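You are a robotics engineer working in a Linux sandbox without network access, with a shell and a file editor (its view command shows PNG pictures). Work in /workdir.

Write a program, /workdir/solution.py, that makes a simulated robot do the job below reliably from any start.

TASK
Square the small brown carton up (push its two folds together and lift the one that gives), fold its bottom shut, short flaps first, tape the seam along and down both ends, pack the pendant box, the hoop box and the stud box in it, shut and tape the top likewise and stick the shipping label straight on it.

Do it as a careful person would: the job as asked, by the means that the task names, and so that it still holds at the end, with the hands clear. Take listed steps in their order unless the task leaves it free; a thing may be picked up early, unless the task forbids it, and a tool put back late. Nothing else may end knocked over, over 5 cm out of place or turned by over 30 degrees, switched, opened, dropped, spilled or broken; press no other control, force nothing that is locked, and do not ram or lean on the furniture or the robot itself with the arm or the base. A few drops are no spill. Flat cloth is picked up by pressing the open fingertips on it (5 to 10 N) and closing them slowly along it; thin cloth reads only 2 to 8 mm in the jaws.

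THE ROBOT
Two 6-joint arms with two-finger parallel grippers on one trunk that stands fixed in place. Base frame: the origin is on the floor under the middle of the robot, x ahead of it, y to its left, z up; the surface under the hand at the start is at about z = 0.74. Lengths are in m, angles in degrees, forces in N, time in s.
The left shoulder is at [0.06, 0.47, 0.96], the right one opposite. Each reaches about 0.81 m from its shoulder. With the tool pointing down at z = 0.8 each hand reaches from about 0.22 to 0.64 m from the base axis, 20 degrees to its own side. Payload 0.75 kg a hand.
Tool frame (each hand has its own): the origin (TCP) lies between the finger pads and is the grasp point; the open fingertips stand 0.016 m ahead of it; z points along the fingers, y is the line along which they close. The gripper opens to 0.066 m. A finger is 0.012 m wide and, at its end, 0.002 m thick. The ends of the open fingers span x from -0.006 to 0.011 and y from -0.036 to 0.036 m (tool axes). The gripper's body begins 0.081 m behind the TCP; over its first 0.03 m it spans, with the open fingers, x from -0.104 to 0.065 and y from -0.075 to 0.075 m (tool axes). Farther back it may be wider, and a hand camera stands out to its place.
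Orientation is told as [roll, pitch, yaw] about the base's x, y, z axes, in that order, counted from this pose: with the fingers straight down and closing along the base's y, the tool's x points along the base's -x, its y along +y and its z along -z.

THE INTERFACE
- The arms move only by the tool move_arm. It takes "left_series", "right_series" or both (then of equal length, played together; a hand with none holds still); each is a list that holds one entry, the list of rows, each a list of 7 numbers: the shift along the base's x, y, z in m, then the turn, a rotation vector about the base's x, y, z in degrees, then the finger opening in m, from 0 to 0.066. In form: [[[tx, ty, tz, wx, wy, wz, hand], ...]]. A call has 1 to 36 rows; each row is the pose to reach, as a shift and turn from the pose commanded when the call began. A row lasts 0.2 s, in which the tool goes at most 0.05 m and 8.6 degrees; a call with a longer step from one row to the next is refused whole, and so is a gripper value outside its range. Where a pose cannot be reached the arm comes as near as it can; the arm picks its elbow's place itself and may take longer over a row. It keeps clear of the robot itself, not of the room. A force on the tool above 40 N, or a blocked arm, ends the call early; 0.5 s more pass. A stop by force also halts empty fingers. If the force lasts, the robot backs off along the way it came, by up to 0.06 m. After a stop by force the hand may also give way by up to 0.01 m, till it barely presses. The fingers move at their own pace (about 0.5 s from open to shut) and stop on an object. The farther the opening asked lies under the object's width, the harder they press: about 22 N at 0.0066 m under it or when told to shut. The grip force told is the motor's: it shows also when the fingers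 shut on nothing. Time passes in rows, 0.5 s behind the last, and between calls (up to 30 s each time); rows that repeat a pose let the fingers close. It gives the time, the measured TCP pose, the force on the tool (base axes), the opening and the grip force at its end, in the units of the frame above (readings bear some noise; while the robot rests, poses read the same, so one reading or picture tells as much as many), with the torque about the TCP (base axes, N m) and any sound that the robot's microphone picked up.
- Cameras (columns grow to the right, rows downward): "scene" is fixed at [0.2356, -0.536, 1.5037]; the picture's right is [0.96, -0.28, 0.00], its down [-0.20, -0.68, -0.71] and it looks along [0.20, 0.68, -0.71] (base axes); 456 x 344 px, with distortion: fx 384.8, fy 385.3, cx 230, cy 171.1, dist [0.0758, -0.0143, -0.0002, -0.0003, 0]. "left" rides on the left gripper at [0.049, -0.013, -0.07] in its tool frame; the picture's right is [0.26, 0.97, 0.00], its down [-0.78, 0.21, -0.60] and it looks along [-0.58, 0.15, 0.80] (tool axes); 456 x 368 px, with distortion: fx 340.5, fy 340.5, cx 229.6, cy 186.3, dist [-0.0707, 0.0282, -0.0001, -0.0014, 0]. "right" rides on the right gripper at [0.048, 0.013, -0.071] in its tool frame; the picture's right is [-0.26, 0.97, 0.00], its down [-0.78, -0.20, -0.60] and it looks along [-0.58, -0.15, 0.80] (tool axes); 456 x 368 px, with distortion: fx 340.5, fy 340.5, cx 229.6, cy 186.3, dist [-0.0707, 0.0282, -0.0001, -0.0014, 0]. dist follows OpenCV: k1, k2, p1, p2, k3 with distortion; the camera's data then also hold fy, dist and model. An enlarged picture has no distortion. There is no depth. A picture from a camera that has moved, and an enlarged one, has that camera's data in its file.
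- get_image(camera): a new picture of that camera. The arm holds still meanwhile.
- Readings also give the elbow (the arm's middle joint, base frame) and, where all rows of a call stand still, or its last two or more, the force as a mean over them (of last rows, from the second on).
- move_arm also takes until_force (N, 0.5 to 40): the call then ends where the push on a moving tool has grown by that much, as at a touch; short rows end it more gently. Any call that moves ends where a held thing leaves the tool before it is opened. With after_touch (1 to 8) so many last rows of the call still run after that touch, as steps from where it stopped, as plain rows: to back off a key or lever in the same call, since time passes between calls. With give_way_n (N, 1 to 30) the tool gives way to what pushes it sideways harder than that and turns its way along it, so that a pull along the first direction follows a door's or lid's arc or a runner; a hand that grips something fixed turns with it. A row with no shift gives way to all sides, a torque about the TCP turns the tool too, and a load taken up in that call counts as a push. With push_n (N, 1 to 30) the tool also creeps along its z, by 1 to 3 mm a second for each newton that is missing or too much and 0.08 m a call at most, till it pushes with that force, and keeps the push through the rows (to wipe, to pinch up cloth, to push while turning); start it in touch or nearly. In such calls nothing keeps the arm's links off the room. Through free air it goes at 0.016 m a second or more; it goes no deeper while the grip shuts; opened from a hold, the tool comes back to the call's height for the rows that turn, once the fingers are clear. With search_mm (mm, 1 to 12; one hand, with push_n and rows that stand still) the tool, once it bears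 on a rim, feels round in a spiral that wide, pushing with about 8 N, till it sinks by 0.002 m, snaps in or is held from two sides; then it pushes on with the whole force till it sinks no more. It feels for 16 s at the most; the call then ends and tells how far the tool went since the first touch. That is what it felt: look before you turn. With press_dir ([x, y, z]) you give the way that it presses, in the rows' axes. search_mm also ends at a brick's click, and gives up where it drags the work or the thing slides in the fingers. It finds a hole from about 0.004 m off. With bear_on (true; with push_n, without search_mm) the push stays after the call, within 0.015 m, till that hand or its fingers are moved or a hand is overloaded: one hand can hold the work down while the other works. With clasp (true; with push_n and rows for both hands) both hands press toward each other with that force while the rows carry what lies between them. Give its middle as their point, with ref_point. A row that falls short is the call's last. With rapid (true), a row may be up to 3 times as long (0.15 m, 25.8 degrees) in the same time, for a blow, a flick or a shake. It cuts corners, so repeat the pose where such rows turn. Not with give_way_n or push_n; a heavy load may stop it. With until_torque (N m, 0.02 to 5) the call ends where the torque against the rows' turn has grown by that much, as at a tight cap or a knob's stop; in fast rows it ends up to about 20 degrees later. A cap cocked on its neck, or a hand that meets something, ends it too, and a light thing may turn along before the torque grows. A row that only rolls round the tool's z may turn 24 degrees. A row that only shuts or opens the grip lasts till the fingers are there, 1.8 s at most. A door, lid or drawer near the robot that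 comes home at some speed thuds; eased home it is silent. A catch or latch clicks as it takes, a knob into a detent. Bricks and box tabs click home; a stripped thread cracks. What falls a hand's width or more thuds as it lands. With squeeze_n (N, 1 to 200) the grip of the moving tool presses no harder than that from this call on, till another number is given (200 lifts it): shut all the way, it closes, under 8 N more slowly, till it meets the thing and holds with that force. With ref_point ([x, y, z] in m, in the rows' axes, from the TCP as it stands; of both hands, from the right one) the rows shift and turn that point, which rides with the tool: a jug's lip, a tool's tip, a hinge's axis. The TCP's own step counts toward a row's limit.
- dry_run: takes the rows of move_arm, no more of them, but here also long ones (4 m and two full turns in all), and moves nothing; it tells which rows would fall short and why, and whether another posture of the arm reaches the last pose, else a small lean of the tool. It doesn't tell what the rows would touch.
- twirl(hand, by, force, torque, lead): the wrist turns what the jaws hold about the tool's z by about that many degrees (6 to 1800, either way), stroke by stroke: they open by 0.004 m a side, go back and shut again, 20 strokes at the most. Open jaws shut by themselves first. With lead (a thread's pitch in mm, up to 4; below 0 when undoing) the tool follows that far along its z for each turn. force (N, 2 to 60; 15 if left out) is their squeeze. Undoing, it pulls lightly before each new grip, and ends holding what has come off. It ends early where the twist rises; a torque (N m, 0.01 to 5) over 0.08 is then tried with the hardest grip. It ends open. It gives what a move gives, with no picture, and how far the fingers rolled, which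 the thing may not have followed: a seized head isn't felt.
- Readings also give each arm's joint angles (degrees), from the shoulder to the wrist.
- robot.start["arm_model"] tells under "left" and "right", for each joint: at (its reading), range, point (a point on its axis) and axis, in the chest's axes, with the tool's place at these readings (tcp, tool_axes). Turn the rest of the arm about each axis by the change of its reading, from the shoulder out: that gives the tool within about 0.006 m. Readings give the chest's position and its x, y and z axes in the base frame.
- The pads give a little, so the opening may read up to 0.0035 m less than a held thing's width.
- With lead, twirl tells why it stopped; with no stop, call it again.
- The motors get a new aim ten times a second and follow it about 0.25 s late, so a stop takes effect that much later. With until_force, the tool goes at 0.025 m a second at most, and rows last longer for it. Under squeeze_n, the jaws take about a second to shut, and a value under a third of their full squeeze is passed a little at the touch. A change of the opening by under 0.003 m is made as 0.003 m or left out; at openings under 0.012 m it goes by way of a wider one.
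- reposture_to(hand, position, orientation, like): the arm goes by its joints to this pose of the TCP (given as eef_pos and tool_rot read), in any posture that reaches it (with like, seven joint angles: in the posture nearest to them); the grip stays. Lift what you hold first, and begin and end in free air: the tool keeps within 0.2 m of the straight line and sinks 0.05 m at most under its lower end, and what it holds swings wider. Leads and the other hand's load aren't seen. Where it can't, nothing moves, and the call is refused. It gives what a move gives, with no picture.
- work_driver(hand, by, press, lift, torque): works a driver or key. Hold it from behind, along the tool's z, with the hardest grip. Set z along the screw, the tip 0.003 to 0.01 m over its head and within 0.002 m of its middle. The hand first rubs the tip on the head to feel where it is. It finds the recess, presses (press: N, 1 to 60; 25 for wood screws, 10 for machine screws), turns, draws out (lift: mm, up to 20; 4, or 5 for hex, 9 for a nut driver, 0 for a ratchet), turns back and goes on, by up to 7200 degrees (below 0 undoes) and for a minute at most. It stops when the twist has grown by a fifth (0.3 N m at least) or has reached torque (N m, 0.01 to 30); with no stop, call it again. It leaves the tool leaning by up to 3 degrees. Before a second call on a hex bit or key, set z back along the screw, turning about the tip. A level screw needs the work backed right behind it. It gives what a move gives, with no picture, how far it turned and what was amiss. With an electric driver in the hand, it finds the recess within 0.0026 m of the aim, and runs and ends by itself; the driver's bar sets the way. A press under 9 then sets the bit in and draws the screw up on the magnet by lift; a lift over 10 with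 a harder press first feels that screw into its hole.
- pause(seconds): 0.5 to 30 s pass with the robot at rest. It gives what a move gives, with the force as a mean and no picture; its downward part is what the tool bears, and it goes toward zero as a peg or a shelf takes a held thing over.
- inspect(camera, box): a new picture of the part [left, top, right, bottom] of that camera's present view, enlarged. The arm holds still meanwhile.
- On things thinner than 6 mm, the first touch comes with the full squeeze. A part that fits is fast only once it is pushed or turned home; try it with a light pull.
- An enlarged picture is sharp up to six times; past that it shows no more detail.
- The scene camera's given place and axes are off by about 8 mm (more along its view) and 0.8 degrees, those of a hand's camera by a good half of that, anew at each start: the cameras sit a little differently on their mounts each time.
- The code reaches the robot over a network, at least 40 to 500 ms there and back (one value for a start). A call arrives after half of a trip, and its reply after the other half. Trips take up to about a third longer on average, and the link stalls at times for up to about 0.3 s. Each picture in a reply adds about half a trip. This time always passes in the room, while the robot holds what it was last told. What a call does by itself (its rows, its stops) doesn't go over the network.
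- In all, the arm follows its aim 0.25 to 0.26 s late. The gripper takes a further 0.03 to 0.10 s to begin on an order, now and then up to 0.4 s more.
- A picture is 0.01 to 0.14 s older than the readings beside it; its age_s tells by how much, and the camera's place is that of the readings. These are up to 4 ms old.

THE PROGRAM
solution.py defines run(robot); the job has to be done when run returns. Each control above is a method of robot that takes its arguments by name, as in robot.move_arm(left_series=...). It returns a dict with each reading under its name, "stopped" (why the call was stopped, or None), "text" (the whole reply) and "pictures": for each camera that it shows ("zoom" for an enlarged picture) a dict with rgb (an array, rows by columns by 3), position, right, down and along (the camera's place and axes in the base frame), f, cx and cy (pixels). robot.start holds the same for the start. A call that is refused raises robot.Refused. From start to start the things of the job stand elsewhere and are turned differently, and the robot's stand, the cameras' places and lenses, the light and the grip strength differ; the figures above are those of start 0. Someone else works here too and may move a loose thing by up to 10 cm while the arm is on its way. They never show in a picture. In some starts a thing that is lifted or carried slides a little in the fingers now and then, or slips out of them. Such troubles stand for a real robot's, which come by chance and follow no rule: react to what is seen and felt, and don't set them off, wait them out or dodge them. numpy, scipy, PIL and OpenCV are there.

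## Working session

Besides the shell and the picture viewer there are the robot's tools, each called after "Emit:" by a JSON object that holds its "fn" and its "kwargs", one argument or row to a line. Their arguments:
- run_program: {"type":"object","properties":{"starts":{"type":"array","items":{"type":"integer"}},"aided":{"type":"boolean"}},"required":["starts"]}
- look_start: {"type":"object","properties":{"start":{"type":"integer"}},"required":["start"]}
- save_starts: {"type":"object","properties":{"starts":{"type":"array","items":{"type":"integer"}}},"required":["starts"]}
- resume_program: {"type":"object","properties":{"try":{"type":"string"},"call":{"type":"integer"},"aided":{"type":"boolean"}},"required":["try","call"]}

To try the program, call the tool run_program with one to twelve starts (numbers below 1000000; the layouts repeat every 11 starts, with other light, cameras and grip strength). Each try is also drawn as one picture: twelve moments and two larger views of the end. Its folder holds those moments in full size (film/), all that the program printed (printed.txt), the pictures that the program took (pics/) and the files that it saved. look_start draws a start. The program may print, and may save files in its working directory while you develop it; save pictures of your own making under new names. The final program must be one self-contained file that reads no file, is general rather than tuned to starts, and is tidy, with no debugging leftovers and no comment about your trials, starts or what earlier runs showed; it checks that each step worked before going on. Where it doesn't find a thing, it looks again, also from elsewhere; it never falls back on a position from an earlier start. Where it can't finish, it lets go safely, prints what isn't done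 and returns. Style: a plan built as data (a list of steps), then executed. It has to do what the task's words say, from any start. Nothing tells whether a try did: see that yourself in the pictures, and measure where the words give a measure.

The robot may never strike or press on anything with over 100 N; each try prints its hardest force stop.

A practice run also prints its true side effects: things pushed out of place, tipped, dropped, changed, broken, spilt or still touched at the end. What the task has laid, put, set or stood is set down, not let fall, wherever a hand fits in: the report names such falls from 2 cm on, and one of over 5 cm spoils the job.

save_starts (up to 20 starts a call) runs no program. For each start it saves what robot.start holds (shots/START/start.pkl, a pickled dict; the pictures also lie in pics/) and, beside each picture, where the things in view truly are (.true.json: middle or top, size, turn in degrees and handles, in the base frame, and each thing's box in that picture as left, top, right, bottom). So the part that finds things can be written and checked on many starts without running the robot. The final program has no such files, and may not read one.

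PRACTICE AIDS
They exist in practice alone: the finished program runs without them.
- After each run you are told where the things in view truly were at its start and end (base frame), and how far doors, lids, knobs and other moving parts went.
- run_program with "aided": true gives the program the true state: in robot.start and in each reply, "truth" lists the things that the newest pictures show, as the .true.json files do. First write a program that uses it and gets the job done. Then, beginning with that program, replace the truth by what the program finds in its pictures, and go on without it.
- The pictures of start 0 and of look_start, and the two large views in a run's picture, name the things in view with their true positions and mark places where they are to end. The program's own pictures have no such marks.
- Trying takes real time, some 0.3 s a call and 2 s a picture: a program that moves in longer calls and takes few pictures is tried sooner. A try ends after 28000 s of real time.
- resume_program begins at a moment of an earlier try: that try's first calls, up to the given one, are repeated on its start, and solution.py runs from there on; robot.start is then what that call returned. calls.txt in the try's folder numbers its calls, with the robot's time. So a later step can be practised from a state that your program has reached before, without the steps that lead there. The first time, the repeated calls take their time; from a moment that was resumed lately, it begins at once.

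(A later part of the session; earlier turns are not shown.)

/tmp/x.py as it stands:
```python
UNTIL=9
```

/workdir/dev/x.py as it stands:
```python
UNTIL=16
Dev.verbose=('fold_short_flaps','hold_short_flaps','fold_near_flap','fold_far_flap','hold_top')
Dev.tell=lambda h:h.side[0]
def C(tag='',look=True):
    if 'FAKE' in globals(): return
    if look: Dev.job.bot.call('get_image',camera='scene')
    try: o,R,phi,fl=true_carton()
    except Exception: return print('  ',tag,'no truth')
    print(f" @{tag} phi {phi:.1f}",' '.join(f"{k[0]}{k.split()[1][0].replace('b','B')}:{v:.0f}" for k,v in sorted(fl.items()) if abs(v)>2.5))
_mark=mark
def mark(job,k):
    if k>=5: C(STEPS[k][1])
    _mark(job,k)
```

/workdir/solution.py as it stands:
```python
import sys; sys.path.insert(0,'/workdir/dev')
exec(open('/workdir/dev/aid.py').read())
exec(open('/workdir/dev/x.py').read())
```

Emit:
{"fn": "run_program", "kwargs": {
  "starts": [1058,1062,1057,1064],
  "aided": true
}}

```text
start 1058: the program ran to its end; ended at 605 s after 460 calls; force stops 0; side effects: order carton back bottom is still touched; tape gun is still touched; picture: runs/154_start1058/film.png
truly, at the start (base frame, m): small brown carton middle [0.449, 0.245, 0.742], turned -64.0 degrees; pendant box middle [0.477, -0.169, 0.757], turned 6.0 degrees; small brown carton inside top [0.413, 0.228, 0.819], turned -64.0 degrees; hoop box middle [0.354, 0.016, 0.757], turned -90.0 degrees; stud box middle [0.539, -0.058, 0.757], turned -76.0 degrees; shipping label middle [0.619, -0.081, 0.815], turned -91.0 degrees; small brown carton left bottom flap middle [0.366, 0.233, 0.748], turned to 0.0 degrees (shut 90.0, open 0.0); small brown carton front bottom flap middle [0.373, 0.209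, 0.742], turned to -0.0 degrees (shut 90.0, open 0.0); small brown carton left wall middle [0.438, 0.268, 0.748], turned to 2.0 degrees (shut 90.0, open 0.0); small brown carton back bottom flap middle [0.438, 0.074, 0.751], turned to 0.0 degrees (shut 90.0, open 0.0); small brown carton left top flap middle [0.51, 0.303, 0.748], turned to 0.0 degrees (shut 90.0, open 0.0); small brown carton back wall middle [0.514, 0.11, 0.751], turned to 178.0 degrees (shut 90.0, open 0.0); small brown carton front top flap middle [0.524, 0.282, 0.742], turned to -0.0 degrees (shut 90.0, open 0.0); small brown carton back top flap middle [0.589, 0.147, 0.751], turned to 0.0 degrees (shut 90.0, open 0.0); label feeder middle [0.657, -0.082, 0.777], turned -91.0 degrees; black fan pendant middle [0.605, -0.315, 0.77], turned -90.0 degrees
truly, at the end (base frame, m): small brown carton middle [0.347, 0.128, 0.861], turned -100.0 degrees; hoop box middle [0.365, -0.385, 0.757], turned -90.0 degrees; stud box middle [0.362, -0.492, 0.757], turned -91.0 degrees; shipping label middle [0.619, -0.081, 0.815], turned -91.0 degrees; small brown carton back bottom flap middle [0.46, 0.107, 0.907], turned to 90.3 degrees (shut 90.0, open 0.0); small brown carton front bottom flap middle [0.384, 0.121, 0.907], turned to 89.9 degrees (shut 90.0, open 0.0); small brown carton left bottom flap middle [0.433, 0.177, 0.903], turned to 90.0 degrees (shut 90.0, open 0.0); small brown carton right bottom flap middle [0.412, 0.051, 0.903], turned to 90.0 degrees (shut 90.0, open 0.0); red tape gun middle [0.408, 0.028, 1.07], turned -105.0 degrees; small brown carton back wall middle [0.498, 0.1, 0.861], turned to 90.5 degrees (shut 90.0, open 0.0); small brown carton right wall middle [0.405, 0.014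, 0.861], turned to 89.5 degrees (shut 90.0, open 0.0); small brown carton back top flap middle [0.498, 0.1, 0.778], turned to -0.4 degrees (shut 90.0, open 0.0); small brown carton right top flap middle [0.405, 0.014, 0.781], turned to -0.0 degrees (shut 90.0, open 0.0); label feeder middle [0.657, -0.082, 0.777], turned -91.0 degrees
truly, parts that move: small brown carton left bottom flap turns from 90 (shut) to 0 (open) degrees: 0 at the start, 0 to 97.7 on the way, 90 at the end; small brown carton front bottom flap turns from 90 (shut) to 0 (open) degrees: -0 at the start, -0 to 90.3 on the way, 89.9 at the end; small brown carton left wall turns from 90 (shut) to 0 (open) degrees: 2 at the start, 2 to 135 on the way, 89.6 at the end; small brown carton back bottom flap turns from 90 (shut) to 0 (open) degrees: 0 at the start, -0.4 to 90.3 on the way, 90.3 at the end; small brown carton left top flap turns from 90 (shut) to 0 (open) degrees: 0 at the start, 0 to 0 on the way, 0 at the end; small brown carton back wall turns from 90 (shut) to 0 (open) degrees: 178 at the start, 45 to 178 on the way, 90.5 at the end; small brown carton front top flap turns from 90 (shut) to 0 (open) degrees: -0 at the start, -2.1 to 2.1 on the way, 2.1 at the end; small brown carton back top flap turns from 90 (shut) to 0 (open) degrees: 0 at the start, -0.5 to 3.9 on the way, -0.4 at the end
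END t 605

start 1062: the program ran to its end; ended at 700 s after 491 calls; force stops 0; side effects: order carton back bottom is still touched; tape gun is still touched; picture: runs/154_start1062/film.png
truly, at the start (base frame, m): small brown carton middle [0.503, 0.249, 0.742], turned -84.0 degrees; pendant box middle [0.326, -0.148, 0.757], turned -89.0 degrees; small brown carton inside top [0.464, 0.245, 0.818], turned -84.0 degrees; hoop box middle [0.521, -0.03, 0.757], turned 5.0 degrees; stud box middle [0.41, -0.189, 0.757], turned -104.0 degrees; shipping label middle [0.622, -0.084, 0.815], turned -106.0 degrees; small brown carton left bottom flap middle [0.421, 0.266, 0.748], turned to 0.0 degrees (shut 90.0, open 0.0); small brown carton front bottom flap middle [0.42, 0.241, 0.742], turned to 0.0 degrees (shut 90.0, open 0.0); small brown carton back bottom flap middle [0.434, 0.091, 0.751], turned to 0.0 degrees (shut 90.0, open 0.0); small brown carton right bottom flap middle [0.441, 0.067, 0.744], turned to -0.0 degrees (shut 90.0, open 0.0); small brown carton left wall middle [0.501, 0.274, 0.748], turned to 2.0 degrees (shut 90.0, open 0.0); small brown carton back wall middle [0.518, 0.099, 0.751], turned to 178.0 degrees (shut 90.0, open 0.0); small brown carton left top flap middle [0.58, 0.281, 0.748], turned to 0.0 degrees (shut 90.0, open 0.0); small brown carton front top flap middle [0.587, 0.257, 0.742], turned to 0.0 degrees (shut 90.0, open 0.0); small brown carton back top flap middle [0.601, 0.108, 0.751], turned to 0.0 degrees (shut 90.0, open 0.0); small brown carton right top flap middle [0.6, 0.082, 0.744], turned to -0.0 degrees (shut 90.0, open 0.0)
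truly, at the end (base frame, m): small brown carton middle [0.329, 0.141, 0.861], turned -101.0 degrees; hoop box middle [0.319, -0.374, 0.757], turned 91.0 degrees; shipping label middle [0.622, -0.084, 0.815], turned -106.0 degrees; small brown carton back bottom flap middle [0.442, 0.119, 0.907], turned to 90.3 degrees (shut 90.0, open 0.0); small brown carton left bottom flap middle [0.416, 0.189, 0.903], turned to 90.0 degrees (shut 90.0, open 0.0); small brown carton front bottom flap middle [0.366, 0.134, 0.907], turned to 89.9 degrees (shut 90.0, open 0.0); red tape gun middle [0.395, 0.042, 1.07], turned -106.0 degrees; small brown carton right bottom flap middle [0.392, 0.064, 0.903], turned to 90.0 degrees (shut 90.0, open 0.0); small brown carton back wall middle [0.479, 0.112, 0.861], turned to 90.2 degrees (shut 90.0, open 0.0); small brown carton right wall middle [0.385, 0.027, 0.861], turned to 89.8 degrees (shut 90.0, open 0.0); small brown carton front top flap middle [0.33, 0.141, 0.778], turned to 1.7 degrees (shut 90.0, open 0.0); small brown carton right top flap middle [0.385, 0.027, 0.781], turned to -0.0 degrees (shut 90.0, open 0.0); label feeder middle [0.659, -0.095, 0.777], turned -106.0 degrees; leaflet middle [0.812, 0.247, 0.873], turned -88.0 degrees
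truly, parts that move: small brown carton left bottom flap turns from 90 (shut) to 0 (open) degrees: 0 at the start, 0 to 95.7 on the way, 90 at the end; small brown carton front bottom flap turns from 90 (shut) to 0 (open) degrees: 0 at the start, 0 to 90.3 on the way, 89.9 at the end; small brown carton back bottom flap turns from 90 (shut) to 0 (open) degrees: 0 at the start, 0 to 90.3 on the way, 90.3 at the end; small brown carton right bottom flap turns from 90 (shut) to 0 (open) degrees: -0 at the start, -0 to 95.8 on the way, 90 at the end; small brown carton left wall turns from 90 (shut) to 0 (open) degrees: 2 at the start, 2 to 135 on the way, 89.8 at the end; small brown carton back wall turns from 90 (shut) to 0 (open) degrees: 178 at the start, 45 to 178 on the way, 90.2 at the end; small brown carton left top flap turns from 90 (shut) to 0 (open) degrees: 0 at the start, 0 to 0 on the way, 0 at the end; small brown carton front top flap turns from 90 (shut) to 0 (open) degrees: 0 at the start, -1.6 to 4.5 on the way, 1.7 at the end
RETRY 420 ('take_gun',) Failed('stopped in row 8 (left hand): the held thing left the tool; the commanded pose is now the measured one') i:46 a:318 a:297
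END t 700

start 1057: the program ran to its end; ended at 562 s after 414 calls; force stops 0; side effects: order carton back bottom is still touched; tape gun is still touched; picture: runs/154_start1057/film.png
truly, at the start (base frame, m): pendant box middle [0.272, -0.022, 0.757], turned 99.0 degrees; small brown carton inside top [0.376, 0.25, 0.818], turned -82.0 degrees; hoop box middle [0.381, -0.129, 0.757], turned -95.0 degrees; stud box middle [0.269, -0.157, 0.757], turned 151.0 degrees; shipping label middle [0.536, -0.104, 0.815], turned -77.0 degrees; small brown carton back bottom flap middle [0.354, 0.095, 0.751], turned to 0.0 degrees (shut 90.0, open 0.0); small brown carton front bottom flap middle [0.332, 0.243, 0.742], turned to 0.0 degrees (shut 90.0, open 0.0); small brown carton right bottom flap middle [0.362, 0.071, 0.744], turned to -0.0 degrees (shut 90.0, open 0.0); small brown carton left bottom flap middle [0.332, 0.269, 0.748], turned to 0.0 degrees (shut 90.0, open 0.0); small brown carton back wall middle [0.437, 0.107, 0.751], turned to 178.0 degrees (shut 90.0, open 0.0); small brown carton right wall middle [0.441, 0.082, 0.744], turned to 2.0 degrees (shut 90.0, open 0.0); small brown carton left wall middle [0.411, 0.281, 0.748], turned to 2.0 degrees (shut 90.0, open 0.0); label feeder middle [0.573, -0.095, 0.777], turned -77.0 degrees; small brown carton back top flap middle [0.52, 0.12, 0.751], turned to 0.0 degrees (shut 90.0, open 0.0); small brown carton left top flap middle [0.491, 0.292, 0.748], turned to 0.0 degrees (shut 90.0, open 0.0); small brown carton front top flap middle [0.498, 0.268, 0.742], turned to 0.0 degrees (shut 90.0, open 0.0)
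truly, at the end (base frame, m): small brown carton middle [0.32, 0.132, 0.861], turned -104.0 degrees; pendant box middle [0.309, -0.38, 0.757], turned 90.0 degrees; small brown carton inside top [0.394, 0.114, 0.901], turned -104.0 degrees; shipping label middle [0.536, -0.104, 0.815], turned -77.0 degrees; small brown carton back bottom flap middle [0.43, 0.098, 0.907], turned to 90.3 degrees (shut 90.0, open 0.0); small brown carton front bottom flap middle [0.357, 0.123, 0.907], turned to 90.1 degrees (shut 90.0, open 0.0); small brown carton left bottom flap middle [0.407, 0.173, 0.903], turned to 90.0 degrees (shut 90.0, open 0.0); small brown carton right bottom flap middle [0.38, 0.048, 0.903], turned to 90.0 degrees (shut 90.0, open 0.0); red tape gun middle [0.375, 0.026, 1.07], turned -107.0 degrees; small brown carton back wall middle [0.467, 0.089, 0.861], turned to 92.6 degrees (shut 90.0, open 0.0); small brown carton right wall middle [0.369, 0.012, 0.861], turned to 87.4 degrees (shut 90.0, open 0.0); small brown carton back top flap middle [0.467, 0.089, 0.778], turned to -0.3 degrees (shut 90.0, open 0.0); small brown carton right top flap middle [0.369, 0.012, 0.781], turned to -0.0 degrees (shut 90.0, open 0.0); label feeder middle [0.573, -0.095, 0.777], turned -77.0 degrees; leaflet middle [0.73, 0.369, 0.873], turned -103.0 degrees
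truly, parts that move: small brown carton back bottom flap turns from 90 (shut) to 0 (open) degrees: 0 at the start, 0 to 90.3 on the way, 90.3 at the end; small brown carton front bottom flap turns from 90 (shut) to 0 (open) degrees: 0 at the start, 0 to 90.3 on the way, 90.1 at the end; small brown carton right bottom flap turns from 90 (shut) to 0 (open) degrees: -0 at the start, -0 to 96.2 on the way, 90 at the end; small brown carton left bottom flap turns from 90 (shut) to 0 (open) degrees: 0 at the start, 0 to 96.9 on the way, 90 at the end; small brown carton back wall turns from 90 (shut) to 0 (open) degrees: 178 at the start, 45 to 178 on the way, 92.6 at the end; small brown carton right wall turns from 90 (shut) to 0 (open) degrees: 2 at the start, 2 to 135 on the way, 87.4 at the end; small brown carton left wall turns from 90 (shut) to 0 (open) degrees: 2 at the start, 2 to 135 on the way, 87.4 at the end; small brown carton back top flap turns from 90 (shut) to 0 (open) degrees: 0 at the start, -0.3 to 2.4 on the way, -0.3 at the end
END t 562

start 1064: the program ran to its end; ended at 747 s after 432 calls; force stops 0; side effects: order carton back bottom is still touched; tape gun is still touched; picture: runs/154_start1064/film.png
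truly, at the start (base frame, m): pendant box middle [0.268, 0.061, 0.757], turned 78.0 degrees; small brown carton inside top [0.355, 0.357, 0.818], turned -97.0 degrees; hoop box middle [0.376, -0.038, 0.757], turned 11.0 degrees; stud box middle [0.581, 0.184, 0.757], turned -147.0 degrees; shipping label middle [0.581, 0.043, 0.815], turned -86.0 degrees; small brown carton left wall middle [0.397, 0.377, 0.748], turned to 2.0 degrees (shut 90.0, open 0.0); small brown carton left bottom flap middle [0.318, 0.386, 0.748], turned to 0.0 degrees (shut 90.0, open 0.0); small brown carton front bottom flap middle [0.311, 0.362, 0.742], turned to 0.0 degrees (shut 90.0, open 0.0); small brown carton left top flap middle [0.477, 0.368, 0.748], turned to 0.0 degrees (shut 90.0, open 0.0); small brown carton front top flap middle [0.478, 0.342, 0.742], turned to 0.0 degrees (shut 90.0, open 0.0); small brown carton right bottom flap middle [0.295, 0.188, 0.744], turned to -0.0 degrees (shut 90.0, open 0.0); small brown carton right wall middle [0.374, 0.178, 0.744], turned to 2.0 degrees (shut 90.0, open 0.0); small brown carton back bottom flap middle [0.294, 0.213, 0.751], turned to 0.0 degrees (shut 90.0, open 0.0); small brown carton back wall middle [0.377, 0.203, 0.751], turned to 178.0 degrees (shut 90.0, open 0.0); small brown carton right top flap middle [0.453, 0.169, 0.744], turned to -0.0 degrees (shut 90.0, open 0.0); red tape gun middle [0.404, 0.654, 0.769], turned 10.0 degrees
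truly, at the end (base frame, m): pendant box middle [0.319, -0.49, 0.757], turned 91.0 degrees; hoop box middle [0.319, -0.594, 0.757], turned 91.0 degrees; stud box middle [0.319, -0.38, 0.757], turned -90.0 degrees; shipping label middle [0.581, 0.043, 0.815], turned -86.0 degrees; small brown carton back bottom flap middle [0.433, 0.106, 0.907], turned to 90.3 degrees (shut 90.0, open 0.0); small brown carton front bottom flap middle [0.358, 0.125, 0.907], turned to 90.2 degrees (shut 90.0, open 0.0); small brown carton left bottom flap middle [0.409, 0.178, 0.903], turned to 90.0 degrees (shut 90.0, open 0.0); small brown carton right bottom flap middle [0.382, 0.053, 0.903], turned to 90.0 degrees (shut 90.0, open 0.0); red tape gun middle [0.379, 0.034, 1.07], turned -106.0 degrees; small brown carton back wall middle [0.471, 0.098, 0.861], turned to 90.6 degrees (shut 90.0, open 0.0); small brown carton right wall middle [0.373, 0.016, 0.861], turned to 89.4 degrees (shut 90.0, open 0.0); small brown carton back top flap middle [0.47, 0.098, 0.778], turned to 0.5 degrees (shut 90.0, open 0.0); small brown carton front top flap middle [0.322, 0.133, 0.778], turned to 2.0 degrees (shut 90.0, open 0.0); small brown carton right top flap middle [0.373, 0.016, 0.781], turned to -0.0 degrees (shut 90.0, open 0.0); label feeder middle [0.619, 0.046, 0.777], turned -86.0 degrees; black fan pendant middle [0.505, -0.165, 0.77], turned -90.0 degrees
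truly, parts that move: small brown carton left wall turns from 90 (shut) to 0 (open) degrees: 2 at the start, 2 to 135 on the way, 89.4 at the end; small brown carton left bottom flap turns from 90 (shut) to 0 (open) degrees: 0 at the start, 0 to 94 on the way, 90 at the end; small brown carton front bottom flap turns from 90 (shut) to 0 (open) degrees: 0 at the start, 0 to 90.3 on the way, 90.2 at the end; small brown carton left top flap turns from 90 (shut) to 0 (open) degrees: 0 at the start, 0 to 0 on the way, 0 at the end; small brown carton front top flap turns from 90 (shut) to 0 (open) degrees: 0 at the start, -2.1 to 4.4 on the way, 2 at the end; small brown carton right bottom flap turns from 90 (shut) to 0 (open) degrees: -0 at the start, -0 to 94.4 on the way, 90 at the end; small brown carton right wall turns from 90 (shut) to 0 (open) degrees: 2 at the start, 2 to 135 on the way, 89.4 at the end; small brown carton back bottom flap turns from 90 (shut) to 0 (open) degrees: 0 at the start, 0 to 90.3 on the way, 90.3 at the end
END t 746
```

```bash
cd /workdir && cp dev/solution_152.py solution.py; for s in 1057 1058 1064; do echo "--- $s"; grep '@' runs/154_start$s/log.txt | sed 's/ |//' | cut -c1-80 | awk '{printf "%s;",$0} END{print ""}' | sed 's/ @[0-9]* / /g'; done
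```

```text
--- 1057
 @overbend phi 80.1 ; @stand_up phi 89.3 ; @place_for_folding phi 89.3 ; fold_s:70 l r phi 89.3 ; fold_s:72 l r phi 89.5 lB:70 rB:68; settle(3) {l [0.407 0.152 0.935] lag [ 1 -5 18] F [ 2 -2 13] w 0.0394: arr; fold_s:72 l r phi 87.4 lB:77 rB:84; settle(3) {l [0.414 0.184 0.916] lag [ 2 -2 11] F [ 0 -1 -2] w 0.0398: arr; @fold_short_flaps phi 87.5 lB:91 rB:89; hold_s:86 l phi 87.5 lB:50 rB:88; hold_s:87 l phi 87.5 lB:50 rB:88; hold_s:91 l phi 87.5 lB:50 rB:86; settle(3) {l [0.443 0.119 0.973] lag [ 1  1 -3] F [  9 -10   1] w 0.0655: ; hold_s:93 l phi 87.6 lB:95 rB:94; hold_s:94 r phi 87.6 lB:95 rB:95; hold_s:95 r phi 87.6 lB:95 rB:95; @hold_short_flaps phi 87.6 lB:96 rB:95; fold_n:121 r phi 87.6 lB:97 rB:96; fold_n:122 r phi 87.4 fB:52 lB:97 rB:96; fold_n:127 l phi 87.4 fB:53 lB:89 rB:85; fold_n:128 r phi 87.4 fB:58 lB:89 rB:86; fold_n:128 r phi 87.4 fB:85 lB:90 rB:89; fold_n:128 r phi 87.5 fB:90 lB:90 rB:90; fold_n:128 r phi 87.5 fB:90 lB:90 rB:90; @fold_near_flap phi 87.5 fB:90 lB:90 rB:90; fold_f:143 l phi 87.5 fB:90 lB:90 rB:90; fold_f:144 l phi 87.5 fB:90 lB:90 rB:90; fold_f:144 l phi 87.5 bB:17 fB:90 lB:90 rB:90; fold_f:144 l phi 87.5 bB:37 fB:90 lB:90 rB:90; fold_f:144 l phi 87.4 bB:59 fB:90 lB:90 rB:90; fold_f:144 l phi 87.4 bB:68 fB:90 lB:90 rB:90; fold_f:145 l phi 87.4 bB:34 fB:90 lB:90 rB:90; fold_f:146 r phi 87.5 bB:33 fB:53 lB:89 rB:88; fold_f:147 r phi 87.5 bB:33 fB:53 lB:89 rB:88; @fold_far_flap phi 87.5 bB:33 fB:53 lB:89; @place_for_taping phi 87.5 bB:33 fB:53 lB:89; @take_gun phi 87.5 bB:33 fB:53 lB:89 rB:88; @raise_gun phi 87.5 bB:33 fB:53 lB:89 rB:88; press_:132 r phi 87.5 bB:33 fB:53 lB:89 rB:88; settle(3) {r [0.442 0.108 0.991] lag [ 1 -3 -1] F [ -7 -19  -2] w 0.0000: ; press_:136 r phi 87.5 bB:72 fB:72 lB:89 rB:89; press_:138 r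 phi 87.4 bB:90 fB:88 lB:90 rB:90; @hold_top phi 87.4 bB:90 fB:88 lB:90 rB:90; @start_tape phi 87.4 bB:90 fB:90 lB:90 rB:90;
--- 1058
 @overbend phi 79.3 ; @stand_up phi 89.6 ; @place_for_folding phi 89.6 ; fold_s:70 l r phi 89.6 ; fold_s:72 l r phi 88.6 lB:66 rB:67; settle(3) {l [0.426 0.149 0.934] lag [ 1 -6 21] F [-6  0 12] w 0.0403: arr; fold_s:72 l r phi 87.4 lB:79 rB:73; settle(3) {l [0.432 0.183 0.914] lag [ 1 -3 13] F [-2 -2 -4] w 0.0399: arr; @fold_short_flaps phi 87.4 lB:91 rB:85; hold_s:86 l phi 87.4 lB:50 rB:85; hold_s:87 l phi 87.4 lB:50 rB:85; hold_s:91 l phi 87.4 lB:50 rB:85; settle(3) {l [0.472 0.152 0.978] lag [ 1  0 -1] F [-7  5 -3] w 0.0661: arr; hold_s:93 l phi 87.4 lB:94 rB:94; hold_s:94 r phi 87.4 lB:95 rB:95; hold_s:95 r phi 87.4 lB:96 rB:96; @hold_short_flaps phi 87.4 lB:97 rB:96; fold_n:121 r phi 87.4 lB:98 rB:97; fold_n:122 r phi 87.4 fB:53 lB:98 rB:97; fold_n:127 l phi 87.4 fB:54 lB:89 rB:85; fold_n:128 r phi 87.4 fB:59 lB:89 rB:86; fold_n:128 r phi 87.5 fB:85 lB:90 rB:89; fold_n:128 r phi 87.5 bt:4 fB:90 lB:90 rB:90; fold_n:128 r phi 87.4 bt:4 fB:90 lB:90 rB:90; @fold_near_flap phi 87.4 bt:4 fB:90 lB:90 rB:90; fold_f:143 l phi 87.4 bt:4 fB:90 lB:90 rB:90; fold_f:144 l phi 87.4 bt:4 fB:90 lB:90 rB:90; fold_f:144 l phi 87.4 bB:16 fB:90 lB:90 rB:90; fold_f:144 l phi 87.4 bB:36 fB:90 lB:90 rB:90; fold_f:144 l phi 87.4 bB:59 fB:90 lB:90 rB:90; fold_f:144 l phi 87.4 bB:68 fB:90 lB:90 rB:90; fold_f:145 l phi 87.4 bB:34 fB:90 lB:90 rB:90; fold_f:146 r phi 87.5 bB:33 fB:53 lB:89 rB:88; fold_f:147 r phi 87.5 bB:33 fB:53 lB:89 rB:88; @fold_far_flap phi 87.5 bB:33 fB:53 lB:89 rB:88; @place_for_taping phi 89.2 bB:33 fB:49 lB:87 rB:86; @take_gun phi 89.2 bB:33 fB:49 lB:87 rB:86; @raise_gun phi 89.2 bB:33 fB:49 lB:87 rB:86; press_:132 r phi 89.2 bB:33 fB:49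 lB:87 rB:86; settle(3) {r [0.465 0.113 0.984] lag [ -2   2 -12] F [ 1  2 -4] w 0.0000: ; press_:136 r phi 90.0 bB:73 fB:72 lB:89 rB:89; press_:138 r phi 89.6 bB:90 fB:89 lB:90 rB:90; @hold_top phi 89.6 bB:90 fB:89 lB:90 rB:90; @start_tape phi 89.5 bB:90 fB:90 lB:90 rB:90;
--- 1064
 @overbend phi 81.7 ; @stand_up phi 91.9 ; @place_for_folding phi 91.9 ; fold_s:70 l r phi 91.9 ; fold_s:72 l r phi 90.2 lB:72 rB:72; settle(2) {l [0.408 0.155 0.932] lag [-1 -1  5] F [-6  2  5] w 0.0396: arr; fold_s:72 l r phi 89.6 lB:83 rB:84; settle(3) {l [0.416 0.186 0.915] lag [ 1 -2  5] F [3 0 6] w 0.0396: array(; @fold_short_flaps phi 89.5 lB:91 rB:91; hold_s:86 l phi 89.5 lB:52 rB:91; hold_s:87 l phi 89.5 lB:52 rB:91; hold_s:91 l phi 89.5 lB:52 rB:90; settle(3) {l [0.448 0.127 0.977] lag [-1 -1 -2] F [-1  0 -5] w 0.0656: arr; hold_s:93 l phi 89.5 lB:92 rB:92; hold_s:94 r phi 89.5 lB:92 rB:92; hold_s:95 r phi 89.5 lB:92 rB:93; @hold_short_flaps phi 89.5 lB:93 rB:93; fold_n:121 r phi 89.5 lB:94 rB:94; fold_n:122 r phi 88.7 fB:50 lB:94 rB:94; fold_n:127 l phi 88.7 fB:52 lB:88 rB:86; fold_n:128 r phi 88.6 fB:58 lB:88 rB:87; fold_n:128 r phi 88.6 fB:82 lB:89 rB:89; fold_n:128 r phi 88.6 bt:4 fB:90 lB:90 rB:90; fold_n:128 r phi 88.6 fB:90 lB:90 rB:90; @fold_near_flap phi 88.6 fB:90 lB:90 rB:90; fold_f:143 l phi 88.7 fB:90 lB:90 rB:90; fold_f:144 l phi 88.8 fB:90 lB:90 rB:90; fold_f:144 l phi 88.8 bB:14 fB:90 ft:4 lB:90 rB:90; fold_f:144 l phi 88.6 bB:31 fB:90 ft:4 lB:90 rB:90; fold_f:144 l phi 88.6 bB:52 fB:90 ft:4 lB:90 rB:90; fold_f:144 l phi 88.6 bB:68 fB:90 ft:4 lB:90 rB:90; fold_f:145 l phi 88.6 bB:35 fB:90 ft:3 lB:90 rB:90; fold_f:146 r phi 88.8 bB:34 fB:52 lB:88 rB:87; fold_f:147 r phi 88.8 bB:34 fB:52 lB:88 rB:87; @fold_far_flap phi 88.8 bB:34 fB:52 lB:88; @place_for_taping phi 88.8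 bB:34 fB:52 lB:88; @take_gun phi 88.8 ; @raise_gun phi 88.8 bB:34 fB:52 lB:88 rB:87; press_:132 r phi 88.8 bB:34 fB:52 lB:88 rB:87; settle(0) {r [0.443 0.109 0.99 ] lag [0 0 0] F [ -6 -18  -1] w 0.0000: arr; press_:136 r phi 89.8 bB:75 fB:75 lB:89 rB:89; press_:138 r phi 89.4 bB:90 fB:89 lB:90 rB:90; @hold_top phi 89.4 bB:90 fB:89 lB:90 rB:90; @start_tape phi 89.4 bB:90 fB:90 lB:90 rB:90;
```

```bash
cd /workdir && cmp solution.py dev/solution_152.py && echo same && wc -l solution.py && cat src/h_move.py && cat src/y_plan.py
```

```text
same
2403 solution.py


# ---------------------------------------------------------------- carrying the carton

LIFT = 0.018    # the carton is carried this far over the table
SQUEEZE = 9     # and clasped with this force


def rolled(place, angle):
    """A stop for the carton on the table, rolled from its side onto its top flaps (90) or its bottom (-90):
    its middle, its axes (along, bottom to top, across) and the hands' lean toward its top."""
    height = (LONG_RIM + (FLAP if angle > 0 else CARD / 2)) * abs(sin(angle)) + (HALF_WIDE + CARD) * cos(angle)
    return at_height(place, TABLE + height), spin(place[2]) @ turn(-angle * X), np.interp(angle, [-90, 0], [-11, 15])


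def carried(stops):
    """From the first of the stops to the last, by way of all of them lifted."""
    return [stops[0], *[(middle + LIFT * UP, *rest) for middle, *rest in stops], stops[-1]]


class Carrying(Folding):
    def at_end(self, hand, stop, gap=HALF_LONG + CARD, offset=0.0, up=0.0, opening=OPEN):
        middle, axes, lean = stop
        tip = middle + axes @ [-hand.sign * gap, 0.014, offset] + up * UP
        return by_tip(tip, axes @ frame([hand.sign * cos(lean), sin(lean), 0], -Y), opening)

    def clasp(self, thing, route, offset=0.0, opening=0.012):
        """Clasps the carton by its ends between the fingertips of both hands, and takes it along a route.
        With the left hand spread and the right one nearly shut, all fingertips bear."""
        def pose(hand, stop, gap, up=0.0, force=0.0):
            at = self.at_end(hand, stop, gap, offset, up, OPEN if hand is self.left else opening)
            return hand.pressing(at, force * hand.sign * stop[1][:, 0], at[0])

        def both(stops, gap, up=0.0, force=0.0, **options):
            self.bot.play({hand: [pose(hand, stop, gap, up, force) for stop in stops] for hand in self.hands}, **options)

        def go():
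            stops = route()
            for hand in self.hands:
                self.bot.travel(hand, [pose(hand, stops[0], wall + 0.06, 0.04), *[pose(hand, stop, wall) for stop in stops]],
                                [thing.name, 'label', 'tape gun'], 0.002)
            return stops

        wall = HALF_LONG + CARD
        first, *stops = self.line_up(thing, go)
        both([first], wall + 0.04, free=True)
        both([first], wall + 0.022, free=True, step=0.01)
        both([first], wall, step=0.008)
        both([first], wall, force=SQUEEZE, step=0.008)
        both(stops[:-1], wall, force=SQUEEZE, step=0.015, swing=5)
        both(stops[-1:], wall, force=SQUEEZE, step=0.004)
        both(stops[-1:], wall, step=0.008)
        both(stops[-1:], wall + 0.02, step=0.008, free=True)
        both(stops[-1:], wall + 0.05, 0.03, step=0.012, free=True)

    def work_place(self):
        """Where both hands reach all flaps and the gun can pass: x, y and yaw."""
        return np.array([max(0.4, self.edge + 0.125), 0.122, -102])

    def stand_up(self):
        """Stands the open carton on its top flaps, with its bottom up."""
        blank, place = self.blank, self.work_place()

        def route():
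            middle = blank.centre + CARD * UP + arc(blank.values[3], blank.axes[:, 0], HALF_WIDE)
            start = np.array([max(middle[0], 0.335), place[1], -90])
            rolling = [rolled(start + (place - start) * angle / 90, angle) for angle in range(0, 91, 10)]
            return carried([(middle, blank.axes, 15), *rolling])

        self.clasp(blank, route, 0.022)
        self.carton.values = np.r_[place, 90, 0, 0, 0, 0]
        self.find(self.carton)

    def turn_over(self):
        """Turns the carton onto its taped bottom. Its open flaps swing away from the robot, short of the label."""
        carton, (near, far) = self.carton, np.minimum(self.label.tip[0] - np.array([0.155, 0.11]), 0.37)

        def place(angle):
            return np.array([np.interp(angle, [-70, -20], [far, near]), 0.09, -94])

        self.clasp(carton, lambda: carried([rolled(carton.values, 90),
                                            *[rolled(place(angle), angle) for angle in range(90, -91, -10)]]))
        carton.legs, carton.taped, carton.values = False, 0, np.r_[place(-90), 90, 0, 0, 0, 0]
        self.find(carton)

    def shove(self, place):
        """Carries the carton elsewhere while it stands on its flaps, and slides it there once it stands on its bottom."""
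        carton = self.carton

        def route():
            stops = [rolled(values, 90 if carton.legs else -90) for values in (carton.values, place)]
            return carried(stops) if carton.legs else [*stops, stops[-1]]

        self.clasp(carton, route, opening=0.012 if carton.legs else OPEN)
        carton.values = np.r_[place, carton.values[3:]]
        self.find(carton)

    def keep_at(self, place, leeway):
        for slack in (1, 1, 1.5, 2):
            if np.all(abs(self.carton.values[:3] - place) < slack * np.array(leeway)):
                return
            self.shove(place)
        raise Failed('the carton does not get into place')

    def place_for_folding(self):
        self.see_folds(FOLD_STATES)
        self.keep_at(self.work_place(), [0.02, 0.018, 6])

    def place_for_taping(self):
        if self.carton.folds[2:].min() > 60:
            self.see_folds([FOLD_STATES[-1], (90, 90, 90, 90)])
        self.keep_at(self.work_place() + [0, -0.003, 1.5], [0.016, 0.009, 4.5])

    def place_for_packing(self):
        self.keep_at(np.array([np.clip(self.label.tip[0] - 0.11, self.edge + 0.07, 0.37), -0.02, -90]), [0.02, 0.02, 7])


# ---------------------------------------------------------------- the plan

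class Job(Erecting, Taping, Packing, Labelling):
    def do(self, steps):
        """Carries out the steps of one stage, and begins it again where one of them fails."""
        for _ in range(ATTEMPTS):
            try:
                for name, *arguments in steps:
                    getattr(self, name)(*arguments)
                return True
            except Exception as trouble:
                print(f'{name}: {trouble}')
                self.let_go()
        return False


ATTEMPTS = 4
FOLDING = [('place_for_folding',), ('fold_short_flaps',), ('hold_short_flaps',), ('fold_near_flap',), ('fold_far_flap',)]
TAPING = [('place_for_taping',), ('take_gun',), ('raise_gun',), ('hold_top',), ('start_tape',), ('run_tape',), ('end_tape',),
          ('lay_gun',), ('check_tape',)]
PLAN = [
    ('find the things', [('survey',)]),
    ('set the boxes aside', [('clear_boxes',)]),
    ('square the carton up', [('see_blank',), ('slide_blank',), ('lift_fold',), ('overbend',)]),
    ('stand the carton bottom up', [('stand_up',)]),
    ('fold the bottom shut', FOLDING),
    ('tape the bottom', TAPING),
    ('put the tape gun back', [('restore_gun',)]),
    ('turn the carton over', [('turn_over',)]),
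    ('pack the pendant box', [('place_for_packing',), ('pack', 'pendant box', 1)]),
    ('pack the hoop box', [('place_for_packing',), ('pack', 'hoop box', -1)]),
    ('pack the stud box', [('place_for_packing',), ('pack', 'stud box', 0)]),
    ('fold the top shut', FOLDING),
    ('tape the top', TAPING),
    ('put the tape gun back', [('restore_gun',)]),
    ('take the label', [('place_for_label',), ('take_label',), ('bring_label',), ('check_feeder',)]),
    ('stick the label on', [('lay_label',), ('stick_label',)]),
]


def run(robot):
    job = Job(robot)
    for number, (_, steps) in enumerate(PLAN):
        if not job.do(steps):
            print('Not done:', '; '.join(what for what, _ in PLAN[number:]))
            return
```

```bash
cd /workdir && cat dev/x.py; for d in runs/154_*; do echo "== $d"; grep -v "^ *$" $d/log.txt | cut -c1-170 | grep -i -E "phi|==|shove" | tail -40 | head -60; done 2>/dev/null | head -120
```

```text
UNTIL=16
Dev.verbose=('fold_short_flaps','hold_short_flaps','fold_near_flap','fold_far_flap','hold_top')
Dev.tell=lambda h:h.side[0]
def C(tag='',look=True):
    if 'FAKE' in globals(): return
    if look: Dev.job.bot.call('get_image',camera='scene')
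    try: o,R,phi,fl=true_carton()
    except Exception: return print('  ',tag,'no truth')
    print(f" @{tag} phi {phi:.1f}",' '.join(f"{k[0]}{k.split()[1][0].replace('b','B')}:{v:.0f}" for k,v in sorted(fl.items()) if abs(v)>2.5))
_mark=mark
def mark(job,k):
    if k>=5: C(STEPS[k][1])
    _mark(job,k)
== runs/154_start1057
 @278 settle(3) {l [0.443 0.119 0.973] lag [ 1  1 -3] F [  9 -10   1] w 0.0655: array([0.444, 0.119, 0.976])} | phi 87.5 lB:50 rB:86
 @280 hold_s:93 l | phi 87.6 lB:95 rB:94
 @282 hold_s:94 r | phi 87.6 lB:95 rB:95
 @284 hold_s:95 r | phi 87.6 lB:95 rB:95
 @hold_short_flaps phi 87.6 lB:96 rB:95
== 9 ('hold_short_flaps',) done: call 289 t 400 rss 334
 @294 fold_n:121 r | phi 87.6 lB:97 rB:96
 @296 fold_n:122 r | phi 87.4 fB:52 lB:97 rB:96
 @300 fold_n:127 l | phi 87.4 fB:53 lB:89 rB:85
 @302 fold_n:128 r | phi 87.4 fB:58 lB:89 rB:86
 @304 fold_n:128 r | phi 87.4 fB:85 lB:90 rB:89
 @306 fold_n:128 r | phi 87.5 fB:90 lB:90 rB:90
 @308 fold_n:128 r | phi 87.5 fB:90 lB:90 rB:90
 @fold_near_flap phi 87.5 fB:90 lB:90 rB:90
== 10 ('fold_near_flap',) done: call 313 t 423 rss 334
 @317 fold_f:143 l | phi 87.5 fB:90 lB:90 rB:90
 @319 fold_f:144 l | phi 87.5 fB:90 lB:90 rB:90
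 @321 fold_f:144 l | phi 87.5 bB:17 fB:90 lB:90 rB:90
 @323 fold_f:144 l | phi 87.5 bB:37 fB:90 lB:90 rB:90
 @325 fold_f:144 l | phi 87.4 bB:59 fB:90 lB:90 rB:90
 @327 fold_f:144 l | phi 87.4 bB:68 fB:90 lB:90 rB:90
 @329 fold_f:145 l | phi 87.4 bB:34 fB:90 lB:90 rB:90
 @331 fold_f:146 r | phi 87.5 bB:33 fB:53 lB:89 rB:88
 @333 fold_f:147 r | phi 87.5 bB:33 fB:53 lB:89 rB:88
 @fold_far_flap phi 87.5 bB:33 fB:53 lB:89
== 11 ('fold_far_flap',) done: call 342 t 455 rss 334
 @place_for_taping phi 87.5 bB:33 fB:53 lB:89
== 12 ('place_for_taping',) done: call 344 t 456 rss 334
 @take_gun phi 87.5 bB:33 fB:53 lB:89 rB:88
== 13 ('take_gun',) done: call 361 t 475 rss 335
 @raise_gun phi 87.5 bB:33 fB:53 lB:89 rB:88
== 14 ('raise_gun',) done: call 377 t 508 rss 338
 @389 press_:132 r | phi 87.5 bB:33 fB:53 lB:89 rB:88
 @393 settle(3) {r [0.442 0.108 0.991] lag [ 1 -3 -1] F [ -7 -19  -2] w 0.0000: array([0.441, 0.107, 0.99 ])} | phi 87.5 bB:33 fB:53 lB:89 rB:88
 @395 press_:136 r | phi 87.5 bB:72 fB:72 lB:89 rB:89
 @397 press_:138 r | phi 87.4 bB:90 fB:88 lB:90 rB:90
 @hold_top phi 87.4 bB:90 fB:88 lB:90 rB:90
== 15 ('hold_top',) done: call 402 t 545 rss 338
 @start_tape phi 87.4 bB:90 fB:90 lB:90 rB:90
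== 16 ('start_tape',) done: call 414 t 562 rss 338
== runs/154_start1058
 @305 settle(3) {l [0.472 0.152 0.978] lag [ 1  0 -1] F [-7  5 -3] w 0.0661: array([0.472, 0.153, 0.976])} | phi 87.4 lB:50 rB:85
 @307 hold_s:93 l | phi 87.4 lB:94 rB:94
 @309 hold_s:94 r | phi 87.4 lB:95 rB:95
 @311 hold_s:95 r | phi 87.4 lB:96 rB:96
 @hold_short_flaps phi 87.4 lB:97 rB:96
== 9 ('hold_short_flaps',) done: call 316 t 433 rss 249
 @322 fold_n:121 r | phi 87.4 lB:98 rB:97
 @324 fold_n:122 r | phi 87.4 fB:53 lB:98 rB:97
 @328 fold_n:127 l | phi 87.4 fB:54 lB:89 rB:85
 @330 fold_n:128 r | phi 87.4 fB:59 lB:89 rB:86
 @332 fold_n:128 r | phi 87.5 fB:85 lB:90 rB:89
 @334 fold_n:128 r | phi 87.5 bt:4 fB:90 lB:90 rB:90
 @336 fold_n:128 r | phi 87.4 bt:4 fB:90 lB:90 rB:90
 @fold_near_flap phi 87.4 bt:4 fB:90 lB:90 rB:90
== 10 ('fold_near_flap',) done: call 341 t 457 rss 249
 @345 fold_f:143 l | phi 87.4 bt:4 fB:90 lB:90 rB:90
 @347 fold_f:144 l | phi 87.4 bt:4 fB:90 lB:90 rB:90
 @349 fold_f:144 l | phi 87.4 bB:16 fB:90 lB:90 rB:90
 @351 fold_f:144 l | phi 87.4 bB:36 fB:90 lB:90 rB:90
 @353 fold_f:144 l | phi 87.4 bB:59 fB:90 lB:90 rB:90
 @355 fold_f:144 l | phi 87.4 bB:68 fB:90 lB:90 rB:90
 @357 fold_f:145 l | phi 87.4 bB:34 fB:90 lB:90 rB:90
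 @359 fold_f:146 r | phi 87.5 bB:33 fB:53 lB:89 rB:88
 @361 fold_f:147 r | phi 87.5 bB:33 fB:53 lB:89 rB:88
 @fold_far_flap phi 87.5 bB:33 fB:53 lB:89 rB:88
== 11 ('fold_far_flap',) done: call 370 t 488 rss 249
 @place_for_taping phi 89.2 bB:33 fB:49 lB:87 rB:86
== 12 ('place_for_taping',) done: call 390 t 512 rss 249
 @take_gun phi 89.2 bB:33 fB:49 lB:87 rB:86
== 13 ('take_gun',) done: call 411 t 541 rss 250
 @raise_gun phi 89.2 bB:33 fB:49 lB:87 rB:86
== 14 ('raise_gun',) done: call 427 t 566 rss 253
 @435 press_:132 r | phi 89.2 bB:33 fB:49 lB:87 rB:86
 @439 settle(3) {r [0.465 0.113 0.984] lag [ -2   2 -12] F [ 1  2 -4] w 0.0000: array([0.464, 0.114, 0.99 ])} | phi 89.2 bB:33 fB:49 lB:87 rB:86
 @441 press_:136 r | phi 90.0 bB:73 fB:72 lB:89 rB:89
 @443 press_:138 r | phi 89.6 bB:90 fB:89 lB:90 rB:90
 @hold_top phi 89.6 bB:90 fB:89 lB:90 rB:90
== 15 ('hold_top',) done: call 448 t 589 rss 253
 @start_tape phi 89.5 bB:90 fB:90 lB:90 rB:90
== 16 ('start_tape',) done: call 460 t 605 rss 253
== runs/154_start1062
 @325 hold_s:95 r | phi 87.5 lB:95 rB:94
 @hold_short_flaps phi 87.5 lB:95 rB:95
== 9 ('hold_short_flaps',) done: call 330 t 478 rss 204
 @336 fold_n:121 r | phi 87.5 lB:96 rB:96
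 @338 fold_n:122 r | phi 87.4 bt:3 fB:51 lB:96 rB:96
 @342 fold_n:127 l | phi 87.4 bt:3 fB:52 lB:89 rB:85
 @344 fold_n:128 r | phi 87.4 bt:4 fB:57 lB:89 rB:86
 @346 fold_n:128 r | phi 87.4 bt:4 fB:84 lB:90 rB:89
 @348 fold_n:128 r | phi 87.4 bt:4 fB:90 lB:90 rB:90
 @350 fold_n:128 r | phi 87.4 fB:90 lB:90 rB:90
 @fold_near_flap phi 87.5 fB:90 lB:90 rB:90
== 10 ('fold_near_flap',) done: call 355 t 503 rss 204
 @359 fold_f:143 l | phi 87.5 fB:90 lB:90 rB:90
 @361 fold_f:144 l | phi 87.5 fB:90 lB:90 rB:90
 @363 fold_f:144 l | phi 87.6 bB:14 fB:90 ft:4 lB:90 rB:90
 @365 fold_f:144 l | phi 87.6 bB:32 fB:90 ft:4 lB:90 rB:90
 @367 fold_f:144 l | phi 87.6 bB:55 fB:90 ft:4 lB:90 rB:90
 @369 fold_f:144 l | phi 87.6 bB:68 fB:90 ft:4 lB:90 rB:90
 @371 fold_f:145 l | phi 87.6 bB:33 fB:90 ft:4 lB:90 rB:90
 @373 fold_f:146 r | phi 87.8 bB:33 fB:53 lB:89 rB:88
 @375 fold_f:147 r | phi 87.8 bB:33 fB:53 lB:89 rB:88
 @fold_far_flap phi 87.8 bB:33 fB:53 lB:89
== 11 ('fold_far_flap',) done: call 384 t 537 rss 218
 @place_for_taping phi 89.2 bB:33 fB:49 lB:88 rB:86
== 12 ('place_for_taping',) done: call 404 t 561 rss 218
 @ phi 89.2 bB:33 fB:49 lB:88 rB:86
 @place_for_taping phi 89.2 bB:33 fB:49 lB:88 rB:86
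== 12 ('place_for_taping',) done: call 429 t 598 rss 218
 @take_gun phi 89.2 bB:33 fB:49 lB:88 rB:86
== 13 ('take_gun',) done: call 445 t 619 rss 220
 @raise_gun phi 89.2 bB:33 fB:49 lB:88 rB:86
== 14 ('raise_gun',) done: call 461 t 646 rss 222
 @469 press_:132 r | phi 89.2 bB:33 fB:49 lB:88 rB:86
 @470 settle(0) {r [0.451 0.131 0.99 ] lag [0 0 0] F [ -8 -17  -1] w 0.0000: array([0.451, 0.131, 0.99 ])} | phi 89.2 bB:33 fB:49 lB:88 rB:86
 @472 press_:136 r | phi 89.9 bB:69 bt:3 fB:69 lB:88 rB:88
 @474 press_:138 r | phi 89.9 bB:90 fB:89 lB:90 rB:90
 @hold_top phi 89.9 bB:90 fB:89 lB:90 rB:90
```

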